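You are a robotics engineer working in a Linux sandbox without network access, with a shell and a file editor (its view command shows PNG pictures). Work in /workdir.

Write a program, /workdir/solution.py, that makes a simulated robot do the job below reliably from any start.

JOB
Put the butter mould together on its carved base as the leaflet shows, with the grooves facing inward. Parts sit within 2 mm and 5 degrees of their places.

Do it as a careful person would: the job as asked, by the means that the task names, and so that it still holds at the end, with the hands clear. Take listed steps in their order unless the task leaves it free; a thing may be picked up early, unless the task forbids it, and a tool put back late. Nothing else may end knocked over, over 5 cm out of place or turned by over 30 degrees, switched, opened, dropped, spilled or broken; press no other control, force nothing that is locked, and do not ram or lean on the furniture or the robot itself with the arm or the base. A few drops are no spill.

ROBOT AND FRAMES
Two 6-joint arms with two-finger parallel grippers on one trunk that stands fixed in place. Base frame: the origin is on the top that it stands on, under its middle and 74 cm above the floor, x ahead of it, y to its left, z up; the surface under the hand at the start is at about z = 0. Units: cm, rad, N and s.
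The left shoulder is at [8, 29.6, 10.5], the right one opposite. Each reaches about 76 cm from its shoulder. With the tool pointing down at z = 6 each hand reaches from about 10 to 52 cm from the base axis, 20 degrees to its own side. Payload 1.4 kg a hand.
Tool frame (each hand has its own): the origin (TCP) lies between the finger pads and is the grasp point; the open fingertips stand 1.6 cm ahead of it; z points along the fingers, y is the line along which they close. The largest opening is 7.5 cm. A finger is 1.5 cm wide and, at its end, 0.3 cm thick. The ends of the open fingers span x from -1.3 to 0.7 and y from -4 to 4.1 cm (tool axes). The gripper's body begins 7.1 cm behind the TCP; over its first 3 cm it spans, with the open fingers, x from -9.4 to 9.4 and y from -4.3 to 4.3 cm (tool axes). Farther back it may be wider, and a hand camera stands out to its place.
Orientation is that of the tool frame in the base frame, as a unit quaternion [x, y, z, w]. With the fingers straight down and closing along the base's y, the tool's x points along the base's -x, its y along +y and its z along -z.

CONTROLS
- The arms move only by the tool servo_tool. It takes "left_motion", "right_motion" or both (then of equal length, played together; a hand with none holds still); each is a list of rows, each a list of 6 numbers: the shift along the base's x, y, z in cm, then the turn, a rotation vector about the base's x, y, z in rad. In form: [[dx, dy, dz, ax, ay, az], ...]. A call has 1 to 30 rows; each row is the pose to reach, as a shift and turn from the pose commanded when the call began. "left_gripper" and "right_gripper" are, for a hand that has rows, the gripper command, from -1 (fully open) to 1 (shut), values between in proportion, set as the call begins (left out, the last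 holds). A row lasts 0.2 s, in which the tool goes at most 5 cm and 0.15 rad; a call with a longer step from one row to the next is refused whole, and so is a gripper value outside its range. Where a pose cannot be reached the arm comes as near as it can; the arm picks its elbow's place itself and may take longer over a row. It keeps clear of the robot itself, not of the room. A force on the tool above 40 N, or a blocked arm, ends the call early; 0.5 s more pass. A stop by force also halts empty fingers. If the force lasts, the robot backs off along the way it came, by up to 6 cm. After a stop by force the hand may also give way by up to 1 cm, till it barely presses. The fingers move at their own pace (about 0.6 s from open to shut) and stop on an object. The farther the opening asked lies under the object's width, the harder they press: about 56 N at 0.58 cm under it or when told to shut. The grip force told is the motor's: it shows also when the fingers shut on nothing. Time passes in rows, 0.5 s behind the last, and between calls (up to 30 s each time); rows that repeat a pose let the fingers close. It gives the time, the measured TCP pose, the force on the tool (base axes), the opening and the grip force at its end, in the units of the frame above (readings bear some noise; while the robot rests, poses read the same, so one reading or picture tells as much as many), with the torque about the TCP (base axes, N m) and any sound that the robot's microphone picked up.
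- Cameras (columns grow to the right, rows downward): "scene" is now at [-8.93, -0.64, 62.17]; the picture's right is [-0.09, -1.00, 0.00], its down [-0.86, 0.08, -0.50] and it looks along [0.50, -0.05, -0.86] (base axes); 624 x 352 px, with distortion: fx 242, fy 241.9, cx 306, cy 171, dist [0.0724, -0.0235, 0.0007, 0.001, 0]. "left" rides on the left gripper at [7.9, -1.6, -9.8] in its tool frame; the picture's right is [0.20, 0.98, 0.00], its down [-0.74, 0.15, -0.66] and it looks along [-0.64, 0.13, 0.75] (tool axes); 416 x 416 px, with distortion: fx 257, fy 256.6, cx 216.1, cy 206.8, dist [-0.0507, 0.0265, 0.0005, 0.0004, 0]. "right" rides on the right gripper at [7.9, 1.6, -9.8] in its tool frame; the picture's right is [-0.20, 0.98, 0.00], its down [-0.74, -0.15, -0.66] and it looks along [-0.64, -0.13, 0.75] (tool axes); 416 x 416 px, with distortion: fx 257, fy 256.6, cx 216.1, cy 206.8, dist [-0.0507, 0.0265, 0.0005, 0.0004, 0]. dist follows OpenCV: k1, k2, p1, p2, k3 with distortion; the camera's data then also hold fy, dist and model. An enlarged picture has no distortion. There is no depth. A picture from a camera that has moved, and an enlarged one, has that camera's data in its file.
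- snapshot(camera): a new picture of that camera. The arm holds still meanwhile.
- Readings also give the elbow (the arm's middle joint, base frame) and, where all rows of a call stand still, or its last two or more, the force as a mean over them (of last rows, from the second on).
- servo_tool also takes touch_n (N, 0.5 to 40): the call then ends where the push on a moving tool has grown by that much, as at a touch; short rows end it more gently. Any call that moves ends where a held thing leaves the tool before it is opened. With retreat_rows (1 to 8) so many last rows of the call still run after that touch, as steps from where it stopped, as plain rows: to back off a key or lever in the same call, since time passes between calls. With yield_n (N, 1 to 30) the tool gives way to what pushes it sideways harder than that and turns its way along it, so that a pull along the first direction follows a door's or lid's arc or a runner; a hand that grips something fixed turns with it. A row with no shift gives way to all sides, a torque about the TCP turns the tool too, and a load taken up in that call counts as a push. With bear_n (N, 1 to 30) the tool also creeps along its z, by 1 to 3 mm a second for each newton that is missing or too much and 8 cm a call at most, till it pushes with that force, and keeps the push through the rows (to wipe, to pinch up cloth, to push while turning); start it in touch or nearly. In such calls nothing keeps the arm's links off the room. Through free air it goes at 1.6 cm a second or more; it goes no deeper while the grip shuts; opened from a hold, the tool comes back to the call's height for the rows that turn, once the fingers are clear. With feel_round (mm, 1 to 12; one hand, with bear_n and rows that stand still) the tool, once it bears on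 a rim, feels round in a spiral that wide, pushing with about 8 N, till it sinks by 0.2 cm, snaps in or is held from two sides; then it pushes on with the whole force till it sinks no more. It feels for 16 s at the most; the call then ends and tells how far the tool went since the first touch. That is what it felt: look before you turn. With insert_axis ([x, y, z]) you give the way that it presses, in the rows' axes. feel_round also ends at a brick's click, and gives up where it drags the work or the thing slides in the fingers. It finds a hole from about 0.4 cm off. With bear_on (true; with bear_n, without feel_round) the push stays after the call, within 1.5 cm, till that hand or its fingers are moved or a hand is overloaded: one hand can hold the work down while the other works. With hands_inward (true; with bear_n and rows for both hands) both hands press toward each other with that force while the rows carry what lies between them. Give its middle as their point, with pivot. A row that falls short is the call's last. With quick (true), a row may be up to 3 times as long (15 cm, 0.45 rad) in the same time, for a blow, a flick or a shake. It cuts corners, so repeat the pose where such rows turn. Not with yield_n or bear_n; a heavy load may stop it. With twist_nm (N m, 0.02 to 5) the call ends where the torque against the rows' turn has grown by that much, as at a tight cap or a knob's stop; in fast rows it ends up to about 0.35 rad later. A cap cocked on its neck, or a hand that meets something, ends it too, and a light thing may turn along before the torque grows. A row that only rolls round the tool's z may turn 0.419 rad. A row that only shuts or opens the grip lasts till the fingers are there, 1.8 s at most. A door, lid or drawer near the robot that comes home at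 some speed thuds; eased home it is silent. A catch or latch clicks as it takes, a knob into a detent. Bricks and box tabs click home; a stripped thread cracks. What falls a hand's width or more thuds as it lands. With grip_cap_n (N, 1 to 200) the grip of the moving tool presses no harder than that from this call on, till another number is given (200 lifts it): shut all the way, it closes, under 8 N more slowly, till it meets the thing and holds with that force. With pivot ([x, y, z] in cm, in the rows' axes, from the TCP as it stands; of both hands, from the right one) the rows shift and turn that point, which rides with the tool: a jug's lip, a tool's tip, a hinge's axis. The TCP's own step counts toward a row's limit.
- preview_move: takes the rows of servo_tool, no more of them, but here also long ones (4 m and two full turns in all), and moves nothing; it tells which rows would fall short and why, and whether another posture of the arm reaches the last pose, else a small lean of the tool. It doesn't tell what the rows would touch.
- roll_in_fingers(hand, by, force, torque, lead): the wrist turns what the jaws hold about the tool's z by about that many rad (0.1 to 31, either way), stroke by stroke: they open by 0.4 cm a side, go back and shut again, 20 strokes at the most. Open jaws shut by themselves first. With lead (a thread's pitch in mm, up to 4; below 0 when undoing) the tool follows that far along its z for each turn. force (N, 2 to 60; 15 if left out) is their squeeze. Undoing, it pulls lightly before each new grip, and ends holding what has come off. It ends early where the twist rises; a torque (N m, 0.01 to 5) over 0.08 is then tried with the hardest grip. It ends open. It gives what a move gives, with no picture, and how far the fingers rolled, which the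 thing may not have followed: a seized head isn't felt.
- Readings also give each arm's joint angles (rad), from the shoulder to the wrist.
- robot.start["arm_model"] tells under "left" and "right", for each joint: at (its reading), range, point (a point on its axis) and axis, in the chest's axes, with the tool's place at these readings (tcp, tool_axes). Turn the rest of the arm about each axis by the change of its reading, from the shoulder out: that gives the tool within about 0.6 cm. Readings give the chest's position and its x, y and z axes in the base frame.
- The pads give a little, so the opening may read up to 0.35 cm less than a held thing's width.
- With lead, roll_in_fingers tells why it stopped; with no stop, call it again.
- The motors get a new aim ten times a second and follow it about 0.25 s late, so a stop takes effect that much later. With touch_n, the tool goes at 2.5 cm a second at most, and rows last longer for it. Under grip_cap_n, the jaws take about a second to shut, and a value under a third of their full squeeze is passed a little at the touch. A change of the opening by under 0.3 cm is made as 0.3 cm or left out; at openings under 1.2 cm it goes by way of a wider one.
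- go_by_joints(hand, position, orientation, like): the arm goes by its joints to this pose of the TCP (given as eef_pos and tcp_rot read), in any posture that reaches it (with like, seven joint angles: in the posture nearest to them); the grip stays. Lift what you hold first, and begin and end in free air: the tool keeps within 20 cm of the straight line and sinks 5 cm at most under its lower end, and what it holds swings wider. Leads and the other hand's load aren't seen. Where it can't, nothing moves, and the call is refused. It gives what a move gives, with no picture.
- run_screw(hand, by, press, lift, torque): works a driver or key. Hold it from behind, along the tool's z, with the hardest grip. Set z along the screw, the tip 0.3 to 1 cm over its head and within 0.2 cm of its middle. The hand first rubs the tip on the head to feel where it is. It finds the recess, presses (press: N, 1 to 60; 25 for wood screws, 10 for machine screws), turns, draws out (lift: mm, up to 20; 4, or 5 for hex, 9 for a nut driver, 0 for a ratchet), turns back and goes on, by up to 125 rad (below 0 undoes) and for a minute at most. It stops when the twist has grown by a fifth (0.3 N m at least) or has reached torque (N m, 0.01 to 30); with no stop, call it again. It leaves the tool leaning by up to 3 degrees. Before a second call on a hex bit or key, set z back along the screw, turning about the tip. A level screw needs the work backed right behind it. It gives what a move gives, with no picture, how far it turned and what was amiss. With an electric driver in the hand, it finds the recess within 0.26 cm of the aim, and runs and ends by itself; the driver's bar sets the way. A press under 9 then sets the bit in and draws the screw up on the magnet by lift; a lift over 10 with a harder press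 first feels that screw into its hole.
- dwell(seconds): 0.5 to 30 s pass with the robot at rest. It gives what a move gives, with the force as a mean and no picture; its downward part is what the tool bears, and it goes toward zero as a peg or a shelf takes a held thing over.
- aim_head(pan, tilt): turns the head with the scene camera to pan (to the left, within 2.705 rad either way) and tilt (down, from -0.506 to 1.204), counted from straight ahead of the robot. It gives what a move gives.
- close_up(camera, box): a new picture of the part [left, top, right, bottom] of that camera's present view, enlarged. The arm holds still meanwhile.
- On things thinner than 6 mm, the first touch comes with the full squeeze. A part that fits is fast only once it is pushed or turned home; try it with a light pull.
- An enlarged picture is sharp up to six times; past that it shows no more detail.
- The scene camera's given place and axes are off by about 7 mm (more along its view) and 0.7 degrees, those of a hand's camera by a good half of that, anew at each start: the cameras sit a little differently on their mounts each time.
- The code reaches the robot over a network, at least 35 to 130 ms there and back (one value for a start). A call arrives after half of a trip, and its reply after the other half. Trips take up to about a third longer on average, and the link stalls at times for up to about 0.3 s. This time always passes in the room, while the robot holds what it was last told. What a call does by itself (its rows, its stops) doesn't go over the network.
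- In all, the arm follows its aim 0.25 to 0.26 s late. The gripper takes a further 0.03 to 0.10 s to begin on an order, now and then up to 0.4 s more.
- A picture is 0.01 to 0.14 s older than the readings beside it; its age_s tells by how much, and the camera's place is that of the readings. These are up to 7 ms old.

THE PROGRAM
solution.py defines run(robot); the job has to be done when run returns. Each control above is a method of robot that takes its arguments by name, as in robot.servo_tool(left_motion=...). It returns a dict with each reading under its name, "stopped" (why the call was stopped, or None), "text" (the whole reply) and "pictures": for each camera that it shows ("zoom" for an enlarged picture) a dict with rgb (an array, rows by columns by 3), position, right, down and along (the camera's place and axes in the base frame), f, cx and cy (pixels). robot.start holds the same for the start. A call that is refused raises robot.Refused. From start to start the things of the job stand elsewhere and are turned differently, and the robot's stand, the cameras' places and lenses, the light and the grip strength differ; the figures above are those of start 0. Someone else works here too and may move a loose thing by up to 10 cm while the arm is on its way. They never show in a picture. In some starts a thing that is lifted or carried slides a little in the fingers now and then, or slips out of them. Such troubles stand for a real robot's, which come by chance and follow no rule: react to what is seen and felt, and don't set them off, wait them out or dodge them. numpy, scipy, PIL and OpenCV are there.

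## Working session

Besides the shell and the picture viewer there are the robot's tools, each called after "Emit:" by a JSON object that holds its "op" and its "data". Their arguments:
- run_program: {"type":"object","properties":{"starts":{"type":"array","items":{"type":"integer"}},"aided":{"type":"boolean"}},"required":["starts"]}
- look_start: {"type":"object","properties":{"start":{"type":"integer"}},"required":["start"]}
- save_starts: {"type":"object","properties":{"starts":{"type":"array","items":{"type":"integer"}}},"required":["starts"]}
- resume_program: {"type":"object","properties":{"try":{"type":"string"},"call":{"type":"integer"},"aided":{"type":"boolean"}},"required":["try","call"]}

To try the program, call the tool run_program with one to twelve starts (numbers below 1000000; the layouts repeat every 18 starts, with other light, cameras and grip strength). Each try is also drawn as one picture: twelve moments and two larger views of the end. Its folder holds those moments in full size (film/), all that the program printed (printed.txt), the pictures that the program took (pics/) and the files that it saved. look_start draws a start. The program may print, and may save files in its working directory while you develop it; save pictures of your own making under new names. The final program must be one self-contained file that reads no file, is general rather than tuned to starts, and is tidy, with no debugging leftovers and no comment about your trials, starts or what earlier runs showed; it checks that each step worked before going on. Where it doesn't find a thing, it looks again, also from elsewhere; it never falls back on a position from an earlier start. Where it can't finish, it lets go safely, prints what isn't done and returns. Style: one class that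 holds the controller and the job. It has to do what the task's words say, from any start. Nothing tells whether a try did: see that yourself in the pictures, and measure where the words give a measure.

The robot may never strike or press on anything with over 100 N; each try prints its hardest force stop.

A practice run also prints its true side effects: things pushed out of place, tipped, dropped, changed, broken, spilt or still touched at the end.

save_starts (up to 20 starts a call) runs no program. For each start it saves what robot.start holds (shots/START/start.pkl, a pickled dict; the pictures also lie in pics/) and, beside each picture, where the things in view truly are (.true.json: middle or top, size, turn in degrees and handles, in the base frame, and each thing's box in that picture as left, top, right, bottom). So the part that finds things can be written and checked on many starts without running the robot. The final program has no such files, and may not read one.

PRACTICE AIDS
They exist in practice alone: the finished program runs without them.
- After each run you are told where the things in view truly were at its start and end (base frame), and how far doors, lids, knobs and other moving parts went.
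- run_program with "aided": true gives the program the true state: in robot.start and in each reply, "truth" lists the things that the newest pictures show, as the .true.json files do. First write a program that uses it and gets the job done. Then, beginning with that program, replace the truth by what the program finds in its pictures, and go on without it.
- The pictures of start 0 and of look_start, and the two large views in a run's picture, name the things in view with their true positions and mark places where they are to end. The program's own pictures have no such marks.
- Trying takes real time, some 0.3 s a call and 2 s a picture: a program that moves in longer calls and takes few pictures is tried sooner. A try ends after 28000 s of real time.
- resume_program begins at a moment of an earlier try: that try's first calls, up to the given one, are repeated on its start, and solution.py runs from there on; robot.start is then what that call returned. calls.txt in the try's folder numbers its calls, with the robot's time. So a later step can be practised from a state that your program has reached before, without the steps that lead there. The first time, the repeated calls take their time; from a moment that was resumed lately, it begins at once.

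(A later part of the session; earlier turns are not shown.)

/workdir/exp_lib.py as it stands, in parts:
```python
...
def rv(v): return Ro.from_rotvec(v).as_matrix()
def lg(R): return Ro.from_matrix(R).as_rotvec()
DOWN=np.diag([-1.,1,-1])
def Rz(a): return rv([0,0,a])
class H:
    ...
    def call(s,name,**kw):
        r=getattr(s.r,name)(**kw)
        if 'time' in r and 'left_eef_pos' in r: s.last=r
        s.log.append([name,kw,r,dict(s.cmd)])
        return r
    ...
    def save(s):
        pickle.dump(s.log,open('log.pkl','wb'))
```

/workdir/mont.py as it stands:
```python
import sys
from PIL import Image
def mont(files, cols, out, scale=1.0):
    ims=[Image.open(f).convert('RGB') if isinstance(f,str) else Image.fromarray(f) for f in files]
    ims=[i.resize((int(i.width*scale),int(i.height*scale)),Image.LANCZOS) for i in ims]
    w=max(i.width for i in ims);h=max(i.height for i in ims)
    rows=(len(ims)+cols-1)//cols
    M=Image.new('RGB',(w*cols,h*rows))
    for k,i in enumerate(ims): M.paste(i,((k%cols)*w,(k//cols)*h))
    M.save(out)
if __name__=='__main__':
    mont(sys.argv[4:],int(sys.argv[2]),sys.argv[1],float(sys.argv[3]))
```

```bash
cd /workdir; head -c 7500 runs/003_start0/printed.txt | cut -c1-900; head -30 runs/003_start0/calls.txt | cut -c1-200
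```

```text
up 0.8 [ 0.07 -0.01 -3.48] [-0.   -0.69 -0.  ] [1.6, -0.4, 0.9] [0.06, -0.02, -0.01] None []
time: 0.8
left_eef_pos: [29.98, 24.27, 11.47]
left_tcp_rot: [0.0, 1.0, -0.003, -0.005]
left_force: [-0.6, -0.2, 0.8]
left_moment: [-0.03, 0.04, -0.03]
left_gripper_width: 7.49
left_finger_force: 0.1
left_joint angles: [0.195, 0.077, 0.0, 1.789, 1.286, 1.564, 0.195]
left_elbow: [9.89, 29.19, 36.8]
right_eef_pos: [39.79, -29.69, 14.39]
right_tcp_rot: [0.001, 1.0, 0.002, -0.011]
right_force: [1.6, -0.4, 0.9]
right_moment: [0.06, -0.02, -0.01]
right_gripper_width: 7.49
right_finger_force: 0.0
right_joint angles: [0.005, 0.468, 0.0, 1.175, 1.522, 1.566, 0.007]
right_elbow: [19.89, -29.91, 34.09]
right hand out of reach, approached as far as the arm can: row 1 (row 1: joint 4 at its end (1 is at the shoulder); short by 0.5 cm and 0.0 rad)
right joints allow a turn about the tool's z of: [2.094, -2.094]
chest position: [0.02, -0.01, 10.5]
chest axes: [[1.0, 0.0, 0.0], [0.0, 1.0, 0.0], [0.0, 0.0, 1.0]]
head pan, tilt: [-0.091, 1.044]
{'stopped': None, 'text': 'right hand would fall short: row 1 (row 1: joint 4 at its end (1 is at the shoulder); short by 29.4 cm and 0.0 rad; no clear posture reaches the last pose from here)', 'right hand would fall short': 'row 1 (row 1: joint 4 at its end (1 is at the shoulder); short by 29.4 cm and 0.0 rad; no clear posture reaches the last pose from here)', 'truth': [{'name': 'carved mould base', 'centre': [33.6, -8.9, 1.1], 'size': [19.6, 12.8, 2.2], 'yaw': -9.0, 'tilt': 0, 'foot_top_z': [0.0, 2.2]}, {'name': 'grooved mould side', 'centre': [12.6, -14.0, 3.1], 'size': [16.0, 1.4, 6.2], 'yaw': -41.0, 'tilt': 0, 'foot_top_z': [0.0, 6.2]}, {'name': 'mould end board', 'centre': [23.5, -25.0, 2.7], 'size': [0.8, 6.9, 5.4], 'yaw': -60.0, 'tilt':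 0, 'foot_top_z': [0.0, 5.4]}, {'name': 'brass tie', 'centre': [50.4, -23.1, 1.3], 'size': [1.1, 9.7, 2.6], 'yaw': 14.0, 'tilt': 0, 'foot_top_z'
go 2.9 [-0.19 -0.09 -3.41] [ 0.33 -0.14  0.05] [-1.0, -1.2, 0.2] [-0.05, -0.01, 0.05] None []
dw 4.5 [-0.18 -0.1  -3.41] [ 0.21 -0.25  0.17] [-0.6, -0.1, 1.0] [0.0, 0.01, 0.01] None []
go 7.3 [ 0.04 -0.11 -3.6 ] [-0.39  0.44 -0.25] [1.2, 0.9, 0.3] [-0.05, -0.03, -0.03] None []
dw 8.8 [ 0.04 -0.11 -3.6 ] [-0.39  0.44 -0.41] [0.4, 1.3, -0.1] [-0.02, -0.04, 0.0] None []
go 11.7 [-0.03  0.17 -3.57] [ 0.05  0.1  -0.05] [-0.8, 0.1, -0.9] [0.03, -0.05, -0.04] None []
dw 13.2 [-0.02  0.18 -3.57] [ 0.15  0.06 -0.05] [0.5, 0.7, 0.2] [-0.01, -0.02, 0.0] None []
go 18.8 [ 0.01  0.13 -3.49] [ 0.35 -0.38  0.4 ] [1.9, 1.7, -0.7] [0.03, -0.01, -0.03] None []
dw 20.4 [-0.01  0.17 -3.5 ] [ 0.35 -0.38  0.5 ] [1.7, 0.7, 0.2] [0.0, -0.01, 0.02] None []
go 23.3 [-0.03 -0.03 -3.46] [-0.19  0.18 -0.48] [0.6, -0.1, 0.6] [-0.03, 0.04, -0.04] None []
dw 24.9 [-0.02 -0.04 -3.47] [-0.19  0.18 -0.59] [1.0, 0.8, 0.2] [-0.02, 0.0, -0.03] None []
go 27.7 [-0.55  0.44 -2.95] [ 1.6   1.68 -0.62] [-1.2, 1.4, 4.8] [-0.01, 0.08, -0.09] None []
dw 29.3 [-0.54  0.42 -2.95] [ 1.5   1.75 -0.62] [-0.4, 1.7, 5.2] [0.01, 0.15, -0.02] None []
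go 32.1 [-0.1  -0.01 -3.57] [0.11 0.04 0.39] [-2.4, -0.5, -1.8] [0.02, -0.03, 0.0] None []
dw 33.6 [-0.06  0.02 -3.52] [ 0.19 -0.18  0.24] [0.1, -0.6, -0.3] [0.02, -0.01, 0.0] None []
go 36.0 [-0.19 -0.01 -3.24] [-0.23 -0.34  0.34] [-6.2, -0.5, -2.3] [0.0, -0.04, 0.07] None []
dw 37.6 [-0.14  0.02 -3.23] [-0.11 -0.46  0.34] [-2.7, -0.2, -1.2] [-0.01, -0.04, 0.01] None []
go 40.5 [ 0.01 -0.39 -3.12] [-0.41 -0.01 -0.78] [3.3, 1.1, 1.5] [0.0, 0.0, -0.02] None []
dw 42.2 [ 0.04 -0.39 -3.15] [-0.44 -0.17 -0.78] [3.2, 0.2, 2.1] [-0.03, -0.04, -0.02] None []
dict_keys(['stopped', 'text', 'taken', 'truth', 'pictures']) taken
s0 44.9 [ 0.09 -0.08 -3.57] [ 0.22  0.05 -0.07] [2.0, 0.9, -0.2] [0.0, 0.0, -0.01] None []
s0 45.7 [-0.01 -0.1  -3.56] [ 0.22  0.05 -0.07] [1.5, -0.6, -0.3] [0.02, -0.01, 0.0] None []
s0 46.4 [-0.09 -0.07 -3.53] [ 0.22  0.05 -0.07] [0.1, -1.1, -1.7] [0.05, 0.01, 0.0] None []
s0 47.2 [-0.14 -0.1  -3.5 ] [ 0.22  0.05 -0.19] [-1.2, -0.2, -1.0] [0.01, -0.01, -0.01] None []
s0 47.9 [-0.03 -0.13 -3.42] [ 0.27 -0.18 -0.32] [-1.8, 0.2, 1.2] [-0.02, 0.04, -0.04] None []
s0 48.7 [-0.11  0.01 -3.38] [ 0.29 -0.29 -0.19] [-1.3, 0.0, -1.0] [0.02, -0.01, 0.01] None []
s0 49.4 [-0.15  0.01 -3.42] [ 0.27 -0.18 -0.19] [-2.0, -1.0, -1.1] [0.01, -0.01, 0.03] None []
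s0 50.2 [-0.1   0.02 -3.48] [ 0.27 -0.18 -0.19] [-1.9, 0.1, -0.7] [0.01, -0.03, -0.01] None []
s0 50.9 [-0.02  0.05 -3.48] [ 0.27 -0.18 -0.19] [-1.4, -0.6, -0.6] [0.01, -0.01, 0.0] None []
s0 51.7 [-0.03  0.08 -3.59] [ 0.22  0.05 -0.07] [2.0, -0.7, 1.7] [-0.01, 0.03, 0.05] None []
s0 52.4 [ 0.03  0.01 -3.59] [ 0.22  0.05 -0.07] [1.1, 1.1, -0.1] [0.0, 0.0, -0.01] None []
s0 53.2 [-0.06 -0.03 -3.61] [ 0.2   0.16 -0.07] [2.2, 0.8, -0.6] [-0.02, -0.01, -0.01] None []
s0 53.9 [ 0.04 -0.02 -3.54] [ 0.2   0.16 -0.07] [2.3, 0.6, -0.3] [0.0, 0.01, 0.03] None []
s0 54.7 [ 0.08 -0.07 -3.65] [ 0.07  0.25 -0.07] [2.5, 1.3, 1.2] [-0.01, 0.0, 0.01] None []
s0 55.4 [ 0.02 -0.11 -3.58] [ 0.2   0.16 -0.07] [2.7, 0.3, 2.3] [-0.02, 0.04, -0.01] None []
s0 56.1 [-0.05 -0.08 -3.57] [ 0.07  0.25 -0.07] [0.6, 0.1, 0.3] [-0.02, 0.03, 0.01] None []
s0 56.9 [ 0.   -0.06 -3.59] [ 0.07  0.25 -0.07] [1.3, -0.1, 0.2] [0.03, 0.02, 0.04] None []
s0 57.6 [ 0.05 -0.05 -3.61] [ 0.04  0.36 -0.07] [1.9, 0.4, -0.4] [0.02, -0.02, 0.05] None []
s0 58.4 [ 0.02 -0.06 -3.6 ] [ 0.07  0.25 -0.07] [2.8, 1.4, 0.8] [0.0, 0.01, 0.04] None []
s0 59.1 [ 0.01 -0.04 -3.54] [ 0.07  0.25 -0.07] [1.7, 1.7, -0.6] [-0.01, -0.01, 0.01] None []
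s0 59.9 [ 0.08 -0.02 -3.58] [ 0.07  0.25 -0.07] [1.4, 0.7, 0.7] [0.03, -0.02, 0.05] None []
s0 60.8 [ 0.02 -0.05 -3.56] [ 0.07  0.25 -0.07] [2.8, 1.1, 1.2] [-0.02, 0.01, -0.01] None []
s0 61.6 [-0.02 -0.11 -3.54] [ 0.07  0.25 -0.07] [5.6, 1.6, 1.0] [-0.03, 0.04, 0.0] None []
s0 62.3 [-0.03 -0.09 -3.56] [ 0.04  0.36 -0.07] [2.3, 0.9, 1.2] [0.04, 0.0, 0.04] None []
s0 63.1 [-0.11 -0.12 -3.58] [ 0.04  0.36 -0.07] [-0.7, -0.5, -1.2] [-0.02, 0.01, 0.0] None []
s0 63.8 [-0.21 -0.11 -3.57] [ 0.04  0.36 -0.07] [0.0, -0.4, -0.2] [0.05, 0.02, 0.01] None []
s0 64.6 [-0.2  -0.06 -3.52] [ 0.2   0.16 -0.07] [-0.5, -0.7, 0.1] [0.04, -0.01, 0.03] None []
s0 65.3 [-0.22 -0.06 -3.47] [ 0.22  0.05 -0.19] [-2.1, -0.7, -0.3] [-0.03, -0.04, -0.01] None []
s0 66.1 [-0.11 -0.05 -3.4 ] [ 0.27 -0.18 -0.32] [-2.7, -1.1, -0.7] [-0.01, 0.01, -0.04] None []
s0 66.8 [-0.21 -0.03 -3.4 ] [ 0.27 -0.18 -0.19] [-0.6, -0.3, -0.8] [-0.02, 0.03, 0.01] None []
s0 67.6 [-0.15  0.04 -3.45] [ 0.27 -0.18 -0.19] [-2.5, -0.7, -0.7] [0.03, -0.03, -0.04] None []
s0 68.3 [-0.18  0.03 -3.43] [ 0.29 -0.29 -0.32] [-2.4, -1.2, -0.1] [-0.03, 0.0, -0.03
1 0.8 s servo_tool
2 0.8 s preview_move
3 2.9 s servo_tool
4 4.5 s dwell
5 4.5 s snapshot
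6 7.3 s servo_tool
7 8.8 s dwell
8 8.9 s snapshot
9 11.7 s servo_tool
10 13.2 s dwell
11 13.2 s snapshot
12 18.8 s servo_tool
13 20.4 s dwell
14 20.4 s snapshot
15 23.3 s servo_tool
16 24.9 s dwell
17 24.9 s snapshot
18 27.7 s servo_tool
19 29.3 s dwell
20 29.3 s snapshot
21 32.1 s servo_tool
22 33.6 s dwell
23 33.7 s snapshot
24 36.0 s servo_tool
25 37.6 s dwell
26 37.6 s snapshot
27 40.5 s servo_tool
28 42.2 s dwell
29 42.2 s snapshot
30 44.2 s servo_tool
```

View /workdir/runs/003_start0/film.png

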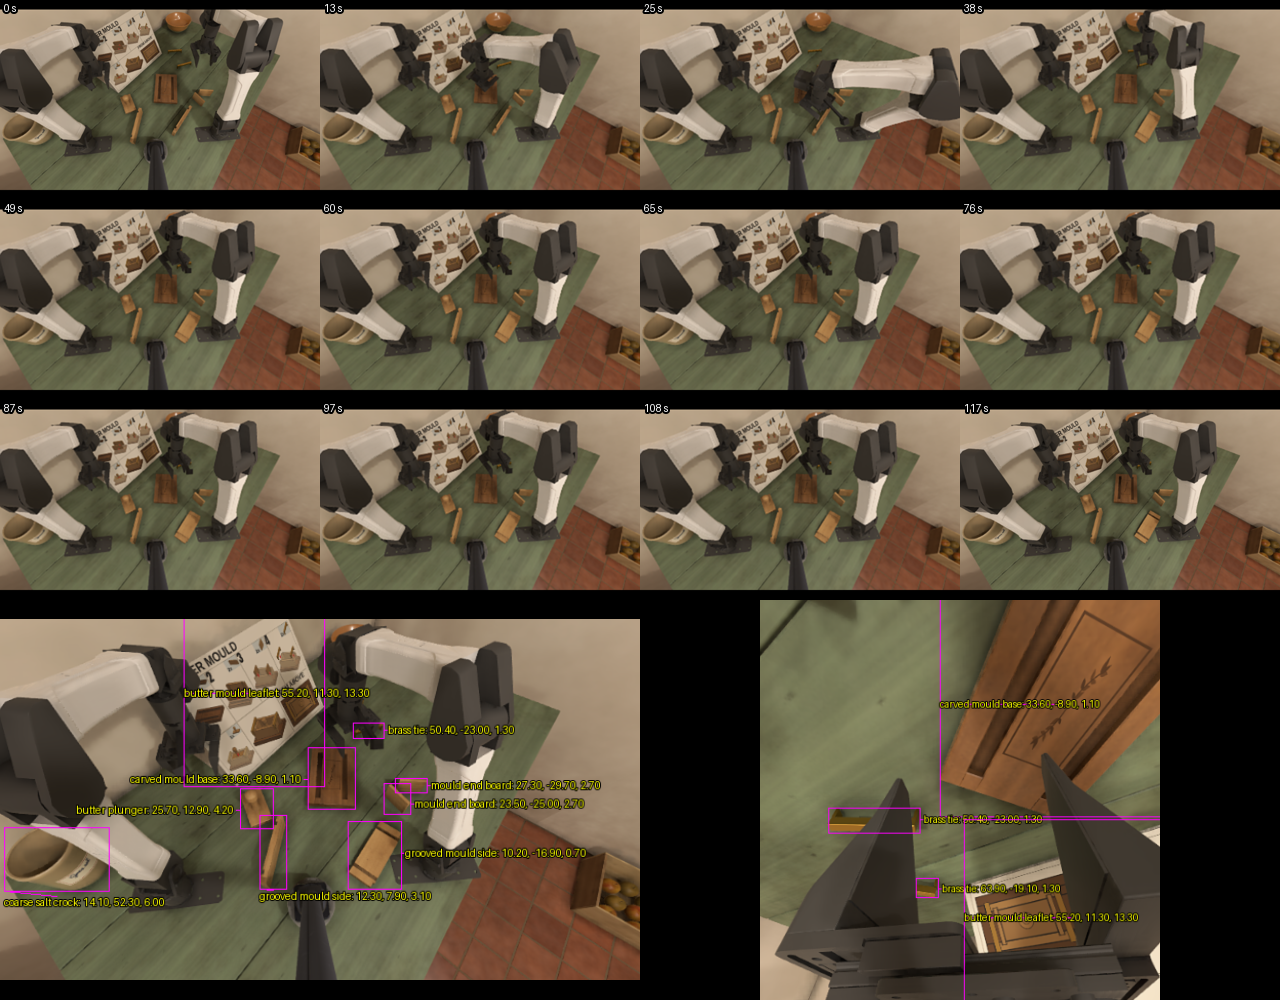

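```bash
cd /workdir; ls runs/003_start0/pics | head -40; python3 mont.py tmp/a.png 3 1.4 runs/003_start0/pics/00[1-9]_right.png; python3 - <<'EOF'
import pickle
L=pickle.load(open('runs/003_start0/log.pkl','rb'))
print(L[5][2]['pictures']['right'].keys(), {k:v for k,v in L[5][2]['pictures']['right'].items() if k!='rgb'})
print(L[1][2].keys())
print({k:v for k,v in L[0][2]['pictures']['scene'].items() if k!='rgb'})
EOF
```

```text
000_left.json
000_left.png
000_right.json
000_right.png
000_scene.json
000_scene.png
005_right.json
005_right.png
009_right.json
009_right.png
013_right.json
013_right.png
017_right.json
017_right.png
021_right.json
021_right.png
024_right.json
024_right.png
028_right.json
028_right.png
032_right.json
032_right.png
035_right.json
035_right.png
dict_keys(['position', 'right', 'down', 'along', 'f', 'cx', 'cy', 'fy', 'dist', 'model', 'age_s', 'rgb']) {'position': array([24.19, -6.47, 20.54]), 'right': array([0.3502, 0.9366, 0.0071]), 'down': array([ 0.7044, -0.2682,  0.6572]), 'along': array([ 0.6175, -0.2252, -0.7537]), 'f': 257.0, 'cx': 216.1, 'cy': 206.8, 'fy': 256.6, 'dist': array([-0.0507,  0.0265,  0.0005,  0.0004,  0.    ]), 'model': 'radial', 'age_s': 0.051}
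dict_keys(['stopped', 'text', 'time', 'left_eef_pos', 'left_tcp_rot', 'left_force', 'left_moment', 'left_gripper_width', 'left_finger_force', 'left_joint angles', 'left_elbow', 'right_eef_pos', 'right_tcp_rot', 'right_force', 'right_moment', 'right_gripper_width', 'right_finger_force', 'right_joint angles', 'right_elbow', 'right hand out of reach, approached as far as the arm can', "right joints allow a turn about the tool's z of", 'chest position', 'chest axes', 'head pan, tilt', 'truth', 'pictures'])
{'position': array([-8.93, -0.64, 62.17]), 'right': array([-0.0909, -0.9959,  0.    ]), 'down': array([-0.8607,  0.0785, -0.5029]), 'along': array([ 0.5009, -0.0457, -0.8643]), 'f': 242.0, 'cx': 306.0, 'cy': 171.0, 'fy': 241.9, 'dist': array([ 0.0724, -0.0235,  0.0007,  0.001 ,  0.    ]), 'model': 'radial', 'age_s': 0.047}
```

View /workdir/tmp/a.png

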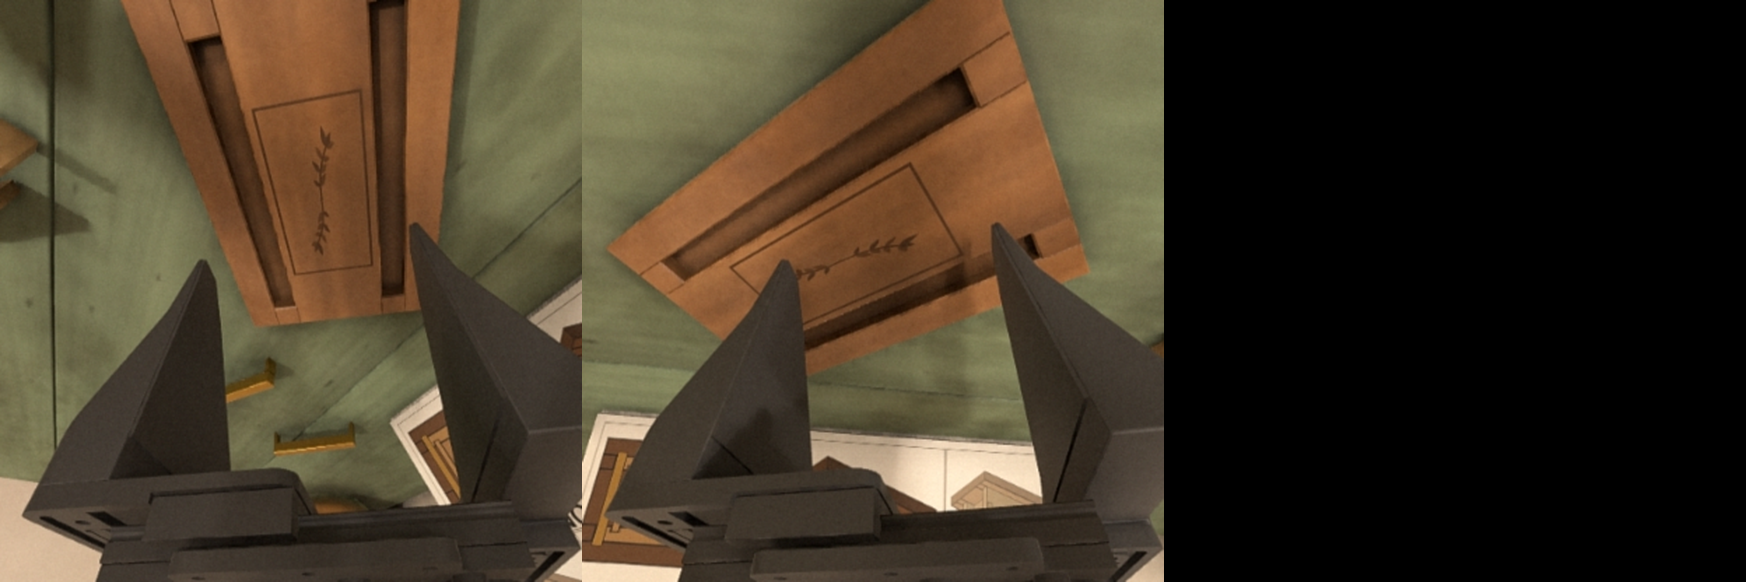

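```bash
cd /workdir; python3 mont.py tmp/a.png 3 1.3 runs/003_start0/pics/0{13,17,21,24,28,32}_right.png
```

```text
(no output)
```

View /workdir/tmp/a.png

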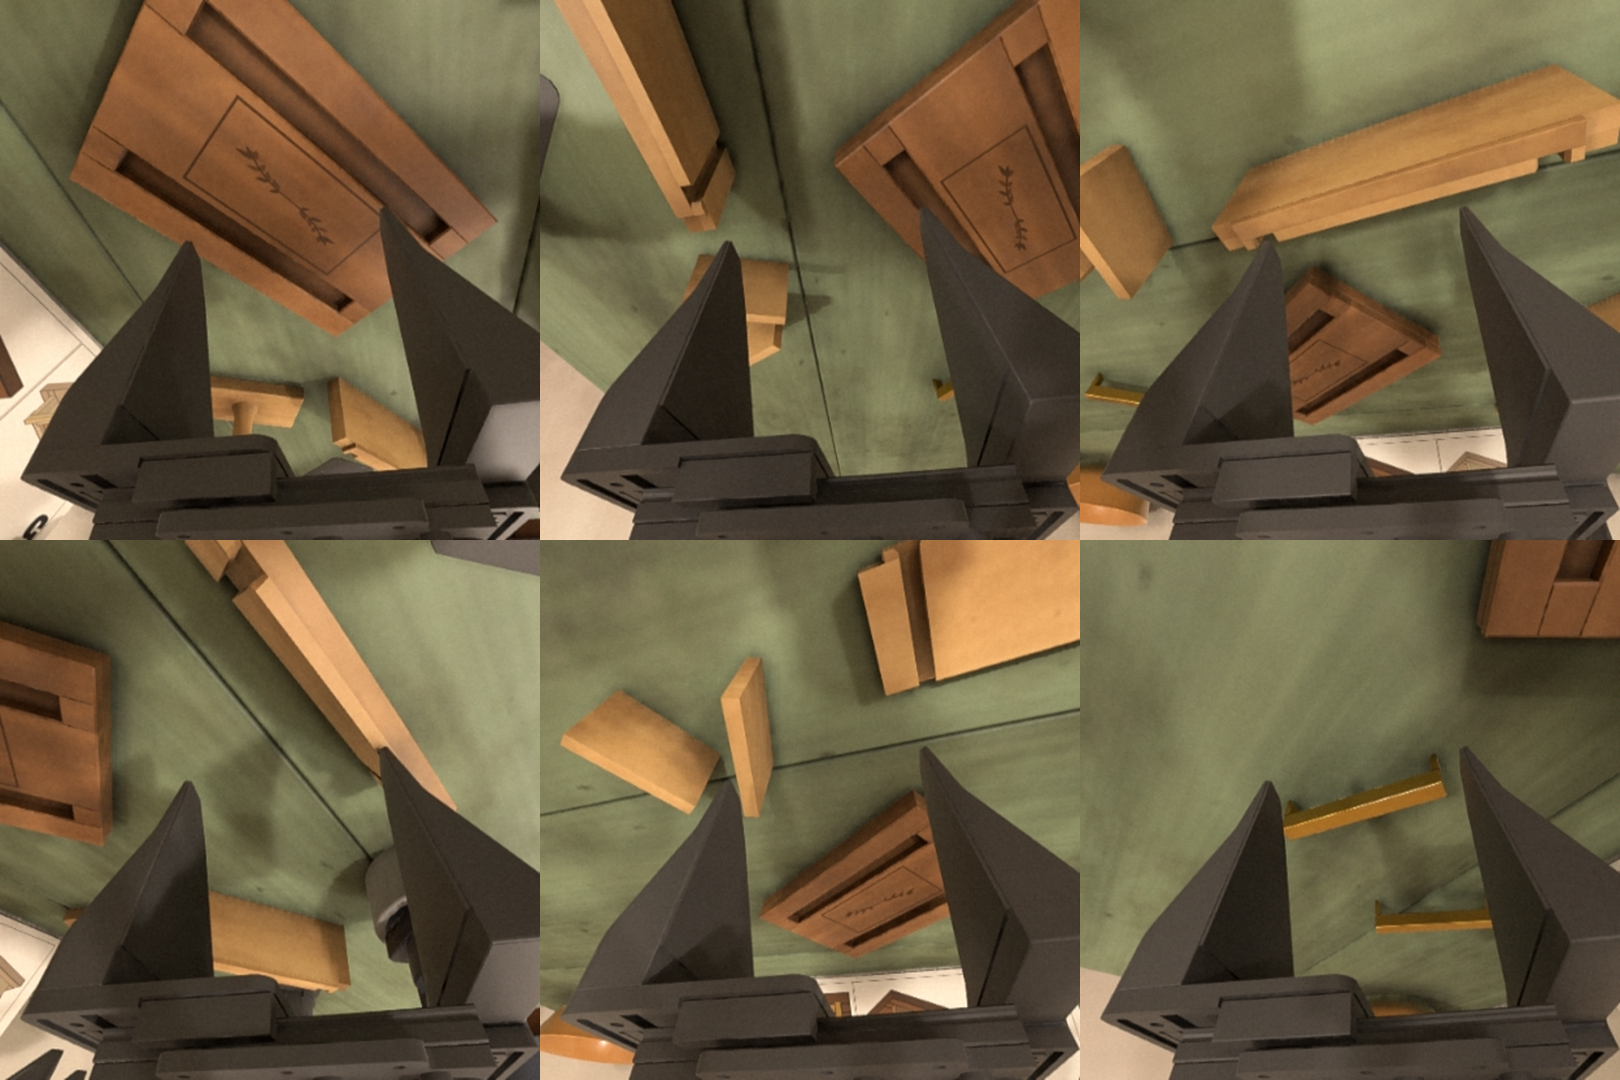

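```bash
cd /workdir; cat > tmp/k.py <<'EOF'
import pickle,numpy as np,sys
sys.path.insert(0,'/workdir')
from exp_lib import *
np.set_printoptions(precision=3,suppress=True,linewidth=160)
def fk(m,q,chest):
    R=np.eye(3);t=np.zeros(3)
    for i in range(7):
        a=np.array(m['axis'][i]); 
        if not a.any(): continue
        a=a/np.linalg.norm(a); p=np.array(m['point'][i]); Ri=rv(a*(q[i]-m['at'][i]))
        t=R@(p-Ri@p)+t; R=R@Ri
    return R@m['tcp']+t+chest, R@np.array(m['tool_axes']).T, R,t
L=pickle.load(open('runs/003_start0/log.pkl','rb'))
m=L[0][2]['arm_model']['right']
for e in L[:32]:
    r=e[2]
    if 'right_eef_pos' in r and e[0]!='dwell':
        p,R,_,_=fk(m,r['right_joint angles'],np.array([0,0,10.5]))
        print(np.array(r['right_joint angles']),p-r['right_eef_pos'],np.degrees(lg(R@Ro.from_quat(r['right_tcp_rot']).as_matrix().T)))
for s in (0,1,3,4):
  st=pickle.load(open(f'shots/{s}/start.pkl','rb'))
  for h in('left','right'):
    m=st['arm_model'][h]
    q0=np.array([0,0,0,np.pi/2,0,np.pi/2,0])
    print(s,h)
    R=np.eye(3);t=np.zeros(3)
    out=[]
    for i in range(7):
        a=np.array(m['axis'][i])
        if not a.any(): continue
        p=np.array(m['point'][i])
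        out.append(np.r_[R@p+t,R@a])
        Ri=rv(a/np.linalg.norm(a)*(q0[i]-m['at'][i])); t=R@(p-Ri@p)+t; R=R@Ri
    if s in(0,3): print(np.array(out))
    print(R@m['tcp']+t, (R@np.array(m['tool_axes']).T).T.ravel())
EOF
python3 tmp/k.py
```

```text
[0.005 0.463 0.    1.285 1.429 1.566 0.007] [-0.003 -0.043 -0.023] [ 0.04   0.082 -0.007]
[0.005 0.468 0.    1.175 1.522 1.566 0.007] [ 0.026 -0.032 -0.034] [ 0.044  0.082 -0.005]
[0.59  0.347 0.    1.492 1.297 1.567 0.744] [-0.006  0.03  -0.008] [ 0.03  -0.001  0.123]
[ 0.754  0.367  0.     1.634  1.15   1.569 -0.288] [-0.021 -0.011 -0.016] [ 0.095  0.027 -0.046]
[ 0.75   0.286  0.     1.658  1.197  1.569 -1.518] [ 0.059 -0.028  0.012] [ 0.056 -0.054  0.   ]
[ 0.602 -0.148  0.     2.04   1.239  1.571  1.311] [0.026 0.047 0.018] [-0.011 -0.128 -0.022]
[ 1.025 -0.185  0.     2.152  1.18   1.569  0.335] [-0.003 -0.006 -0.015] [-0.023  0.077  0.017]
[ 1.272 -0.188  0.     2.166  1.145  1.534 -0.637] [ 0.017 -0.01   0.014] [0.037 0.035 0.018]
[ 0.56  -0.258  0.     2.171  1.229  1.569 -0.145] [-0.024 -0.006 -0.002] [-0.027  0.038  0.005]
[0.182 0.728 0.    1.058 1.349 1.574 0.176] [-0.001  0.063  0.014] [ 0.122 -0.059 -0.001]
[ 0.272  0.705  0.     1.215  1.223  1.578 -0.939] [ 0.003  0.014 -0.022] [ 0.001 -0.025  0.161]
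[0.45  0.424 0.    1.389 1.328 1.567 0.045] [ 0.017 -0.036 -0.033] [-0.031  0.133  0.022]
[0.45  0.424 0.    1.391 1.326 1.567 0.052] [ 0.035  0.003 -0.003] [-0.009  0.021 -0.042]
0 left
[[ 6.    30.    -4.09   0.     0.    -1.   ]
 [ 7.998 29.998 -0.     0.     1.     0.   ]
 [ 7.999 29.998 26.406  0.     1.    -0.   ]
 [32.505 29.991 32.402  0.     1.    -0.   ]
 [39.905 29.993 36.35   0.    -0.     1.   ]
 [43.435 30.    32.393 -1.     0.     0.   ]]
[56.536 29.999 27.999] [-0. -0. -1.  0.  1. -0.  1. -0. -0.]
0 right
[[  6.    -30.     -4.09    0.      0.      1.   ]
 [  8.    -30.002   0.      0.      1.      0.   ]
 [  8.003 -29.993  26.399   0.      1.      0.   ]
 [ 32.499 -29.997  32.408   0.      1.      0.   ]
 [ 39.905 -30.     36.36   -0.     -0.     -1.   ]
 [ 43.436 -30.003  32.412   1.      0.      0.   ]]
[ 56.539 -30.004  28.009] [ 0. -0. -1.  0.  1. -0.  1.  0.  0.]
1 left
[56.529 29.994 28.007] [ 0.  0. -1.  0.  1.  0.  1. -0.  0.]
1 right
[ 56.531 -29.998  28.003] [-0.  0. -1.  0.  1.  0.  1. -0. -0.]
3 left
[[ 6.    30.    -4.09   0.     0.    -1.   ]
 [ 8.    29.995  0.    -0.     1.     0.   ]
 [ 8.003 30.001 26.4   -0.     1.     0.   ]
 [32.501 30.001 32.402 -0.     1.     0.   ]
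 [39.905 29.999 36.348 -0.    -0.     1.   ]
 [43.433 30.001 32.397 -1.     0.     0.   ]]
[56.529 29.996 27.999] [-0. -0. -1.  0.  1. -0.  1. -0. -0.]
3 right
[[  6.    -30.     -4.09    0.      0.      1.   ]
 [  8.002 -29.994   0.     -0.      1.      0.   ]
 [  8.005 -29.996  26.406  -0.      1.      0.   ]
 [ 32.5   -29.99   32.398  -0.      1.      0.   ]
 [ 39.903 -29.995  36.353  -0.      0.     -1.   ]
 [ 43.431 -29.997  32.399   1.      0.     -0.   ]]
[ 56.526 -29.996  27.999] [-0.  0. -1. -0.  1. -0.  1.  0. -0.]
4 left
[56.534 29.999 28.004] [-0. -0. -1.  0.  1. -0.  1. -0. -0.]
4 right
[ 56.519 -30.002  28.002] [-0.  0. -1.  0.  1. -0.  1.  0. -0.]
```

```bash
cd /workdir
cat >> exp_lib.py <<'EOF'
LO=np.array([-2.583,-1.5359,0.0349,-1.5359,0.0349,-2.0595]);HI=np.array([3.019,2.0595,3.054,1.5359,3.1067,2.0595])
def ik(h,p,R):
    """physical angles: yaw, shoulder, elbow, pitch, wrist yaw, roll"""
    B=np.array([6,30. if h=='left' else -30.,10.5])
    W=p-16.63*R[:,2]-4.4*R[:,0]-B
    a=np.arctan2(W[1],W[0]); Rl=Rz(-a)@R; z=Rl[:,2]
    q5=np.arcsin(z[1]); pit=np.arctan2(-z[2],z[0])
    r=np.hypot(W[0],W[1])-2-7.4*np.cos(pit); hh=W[2]+7.4*np.sin(pit)
    l1=26.4;l2=np.hypot(24.5,6);d=np.hypot(r,hh)
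    c=(l1*l1+d*d-l2*l2)/(2*l1*d)
    if abs(c)>1: return None
    e1=np.arctan2(hh,r)+np.arccos(c); q2=np.pi/2-e1
    e2=np.arctan2(hh-l1*np.sin(e1),r-l1*np.cos(e1)); fp=np.arctan2(6,24.5)-e2
    q3=fp-q2+np.pi/2; q4=pit-fp
    M=(rv([0,pit,0])@Rz(q5)).T@Rl
    q6=np.arctan2(M[2,1],M[1,1])
    q=np.array([a,q2,q3,q4,np.pi/2-q5,q6])
    return q
def ok(h,p,R,m=0.03):
    q=ik(h,np.array(p,float),R)
    return q is not None and (q>LO+m).all() and (q<HI-m).all()
EOF
python3 - <<'EOF'
import sys; sys.path.insert(0,'/workdir')
from exp_lib import *
np.set_printoptions(precision=3,suppress=True,linewidth=160)
L=pickle.load(open('runs/003_start0/log.pkl','rb'))
for e in L[:32:4]:
    r=e[2]
    if 'right_eef_pos' in r:
      for h in('right','left'):
        print(h,np.array(r[h+'_joint angles']),ik(h,np.array(r[h+'_eef_pos']),Ro.from_quat(r[h+'_tcp_rot']).as_matrix()))
for tilt in(0,10,20,30,45,60):
  print('tilt',tilt)
  for roll in (0,90):
    out=[]
    for r in range(10,76,4):
        R=rv([0,-np.radians(tilt),0])@Rz(np.radians(roll))@DOWN
        zs=[z for z in np.arange(0,60,.5) if ok('right',[6+r,-30,z],R)]
        out.append(f"{r}:{zs[0]:.0f}-{zs[-1]:.0f}" if zs else f"{r}:-")
    print('  ',roll,' '.join(out))
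EOF
cat > solution.py <<'EOF'
import sys; sys.path.insert(0,'/workdir')
from exp_lib import *
def run(robot):
    h=H(robot)
    for x in (30,110,190):
        for y in (0,45,90,135):
            h.call('close_up',camera='scene',box=[x,y,x+104,y+58])
    h.save()
EOF
```

```text
right [0.005 0.463 0.    1.285 1.429 1.566 0.007] [0.006 0.462 1.286 1.428 1.567 0.008]
left [0.195 0.077 0.    1.789 1.286 1.564 0.195] [-0.195  0.075  1.79   1.285  1.579 -0.195]
right [0.59  0.347 0.    1.492 1.297 1.569 0.744] [0.59  0.347 1.492 1.298 1.57  0.744]
left [0.195 0.077 0.    1.789 1.286 1.564 0.195] [-0.195  0.075  1.791  1.285  1.579 -0.195]
right [ 0.602 -0.148  0.     2.04   1.239  1.571  1.311] [ 0.6   -0.148  2.041  1.24   1.569  1.309]
left [0.195 0.077 0.    1.789 1.286 1.564 0.195] [-0.195  0.075  1.791  1.285  1.579 -0.195]
right [ 1.025 -0.185  0.     2.152  1.18   1.569  0.337] [ 1.025 -0.186  2.152  1.18   1.57   0.337]
left [0.195 0.077 0.    1.789 1.286 1.564 0.195] [-0.195  0.075  1.791  1.285  1.579 -0.195]
right [0.182 0.728 0.    1.058 1.349 1.574 0.176] [0.181 0.729 1.057 1.35  1.576 0.175]
left [0.195 0.077 0.    1.789 1.286 1.564 0.195] [-0.195  0.075  1.79   1.285  1.579 -0.195]
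right [ 0.272  0.705  0.     1.215  1.222  1.58  -0.939] [ 0.272  0.704  1.216  1.22   1.579 -0.937]
left [0.195 0.077 0.    1.789 1.286 1.564 0.195] [-0.195  0.075  1.79   1.285  1.579 -0.195]
tilt 0
   0 10:0-14 14:0-16 18:0-16 22:0-17 26:0-17 30:0-16 34:0-14 38:0-12 42:0-8 46:0-2 50:- 54:- 58:- 62:- 66:- 70:- 74:-
   90 10:0-12 14:0-14 18:0-16 22:0-16 26:0-17 30:0-17 34:0-16 38:0-14 42:0-12 46:0-8 50:0-3 54:- 58:- 62:- 66:- 70:- 74:-
tilt 10
   0 10:0-16 14:0-18 18:0-20 22:0-20 26:0-21 30:0-20 34:0-20 38:0-18 42:0-15 46:0-11 50:0-4 54:- 58:- 62:- 66:- 70:- 74:-
   90 10:0-14 14:0-16 18:0-19 22:0-20 26:0-22 30:0-22 34:0-21 38:0-20 42:0-18 46:0-16 50:0-12 54:0-6 58:- 62:- 66:- 70:- 74:-
tilt 20
   0 10:0-18 14:0-21 18:0-24 22:0-24 26:0-25 30:0-25 34:0-24 38:0-23 42:0-21 46:0-18 50:0-14 54:0-6 58:- 62:- 66:- 70:- 74:-
   90 10:0-14 14:0-20 18:0-22 22:0-24 26:0-26 30:0-26 34:0-26 38:0-26 42:0-24 46:0-22 50:0-20 54:0-14 58:0-6 62:- 66:- 70:- 74:-
tilt 30
   0 10:0-21 14:0-25 18:0-27 22:0-29 26:0-30 30:0-30 34:0-30 38:0-28 42:0-26 46:0-24 50:0-20 54:0-14 58:0-6 62:- 66:- 70:- 74:-
   90 10:0-12 14:0-22 18:0-26 22:0-30 26:0-31 30:0-32 34:0-32 38:0-32 42:0-30 46:0-28 50:0-26 54:0-22 58:0-16 62:0-8 66:- 70:- 74:-
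tilt 45
   0 10:7-28 14:0-32 18:0-34 22:0-36 26:0-37 30:0-37 34:0-37 38:0-36 42:0-34 46:0-32 50:0-29 54:0-25 58:0-20 62:0-14 66:0-2 70:- 74:-
   90 10:0-5 14:2-22 18:2-34 22:2-37 26:0-39 30:0-40 34:0-40 38:0-40 42:0-38 46:0-37 50:0-34 54:0-31 58:0-27 62:0-22 66:0-14 70:0-0 74:-
tilt 60
   0 10:- 14:12-40 18:5-42 22:4-44 26:2-44 30:0-44 34:0-44 38:0-43 42:0-42 46:0-40 50:0-37 54:0-34 58:0-30 62:0-26 66:0-19 70:0-10 74:-
   90 10:0-6 14:4-10 18:6-40 22:8-46 26:7-48 30:4-48 34:0-48 38:0-48 42:0-46 46:0-44 50:0-42 54:0-39 58:0-36 62:0-32 66:0-26 70:0-19 74:0-4
```

Emit:
{"op": "run_program", "data": {"starts": [13], "aided": true}}

```text
start 13: the program ran to its end; ended at 1 s after 12 calls; force stops 0; side effects: none; picture: runs/004_start13/film.png
truly, at the start (base frame, cm): carved mould base middle [36.3, -24.2, 1.1], turned -176.0 degrees; grooved mould side middle [12.3, -15.1, 3.1], turned -43.0 degrees; mould end board middle [49.2, -33.6, 2.7], turned -33.0 degrees; brass tie middle [57.1, -19.1, 1.3], turned -22.0 degrees; grooved mould side middle [21.9, 1.0, 3.1], turned -38.0 degrees; mould end board middle [58.6, -35.2, 2.7], turned -30.0 degrees; brass tie middle [37.6, -2.7, 1.3], turned 46.0 degrees; butter plunger middle [25.6, 10.7, 4.2], turned -34.0 degrees; coarse salt crock middle [21.2, 45.3, 6.0], turned -30.0 degrees; butter mould leaflet middle [59.5, 6.0, 13.3], turned -46.0 degrees
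truly, at the end (base frame, cm): carved mould base middle [36.3, -24.2, 1.1], turned -176.0 degrees; grooved mould side middle [12.3, -15.1, 3.1], turned -43.0 degrees; mould end board middle [49.2, -33.6, 2.7], turned -33.0 degrees; brass tie middle [57.1, -19.1, 1.3], turned -22.0 degrees; grooved mould side middle [21.9, 1.0, 3.1], turned -38.0 degrees; mould end board middle [58.6, -35.2, 2.7], turned -30.0 degrees; brass tie middle [37.6, -2.7, 1.3], turned 46.0 degrees; butter plunger middle [25.6, 10.7, 4.2], turned -34.0 degrees; coarse salt crock middle [21.2, 45.3, 6.0], turned -30.0 degrees; butter mould leaflet middle [59.5, 6.0, 13.3], turned -46.0 degrees
```

```bash
cd /workdir; cat > tmp/leaf.py <<'EOF'
import sys; sys.path.insert(0,'/workdir')
from exp_lib import *
import cv2
L=pickle.load(open('runs/004_start13/log.pkl','rb'))
c=np.array([59.5,6.0,0]); R=Rz(np.radians(-46))
lean=np.radians(27)
o=c+R@[0,-9.65,0]; ex=R[:,0]; ey=R@[0,np.sin(lean),np.cos(lean)]
S=42
u,v=np.meshgrid(np.arange(-22,22,1/S),np.arange(31,-1,-1/S))
P=o+u[...,None]*ex+v[...,None]*ey
out=np.zeros(u.shape+(3,),np.uint8);best=np.zeros(u.shape)
for e in L[1:]:
    p=e[2]['pictures']['zoom']; d=P-p['position']
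    z=d@p['along']; x=p['f']*(d@p['right'])/z+p['cx']; y=p['f']*(d@p['down'])/z+p['cy']
    im=cv2.remap(p['rgb'],x.astype('f4'),y.astype('f4'),cv2.INTER_CUBIC)
    H_,W_=p['rgb'].shape[:2]
    m=np.minimum(np.minimum(x,W_-x),np.minimum(y,H_-y))
    k=m>best; out[k]=im[k]; best[k]=m[k]
cv2.imwrite('tmp/a.png',out[...,::-1])
EOF
python3 tmp/leaf.py
```

```text
(no output)
```

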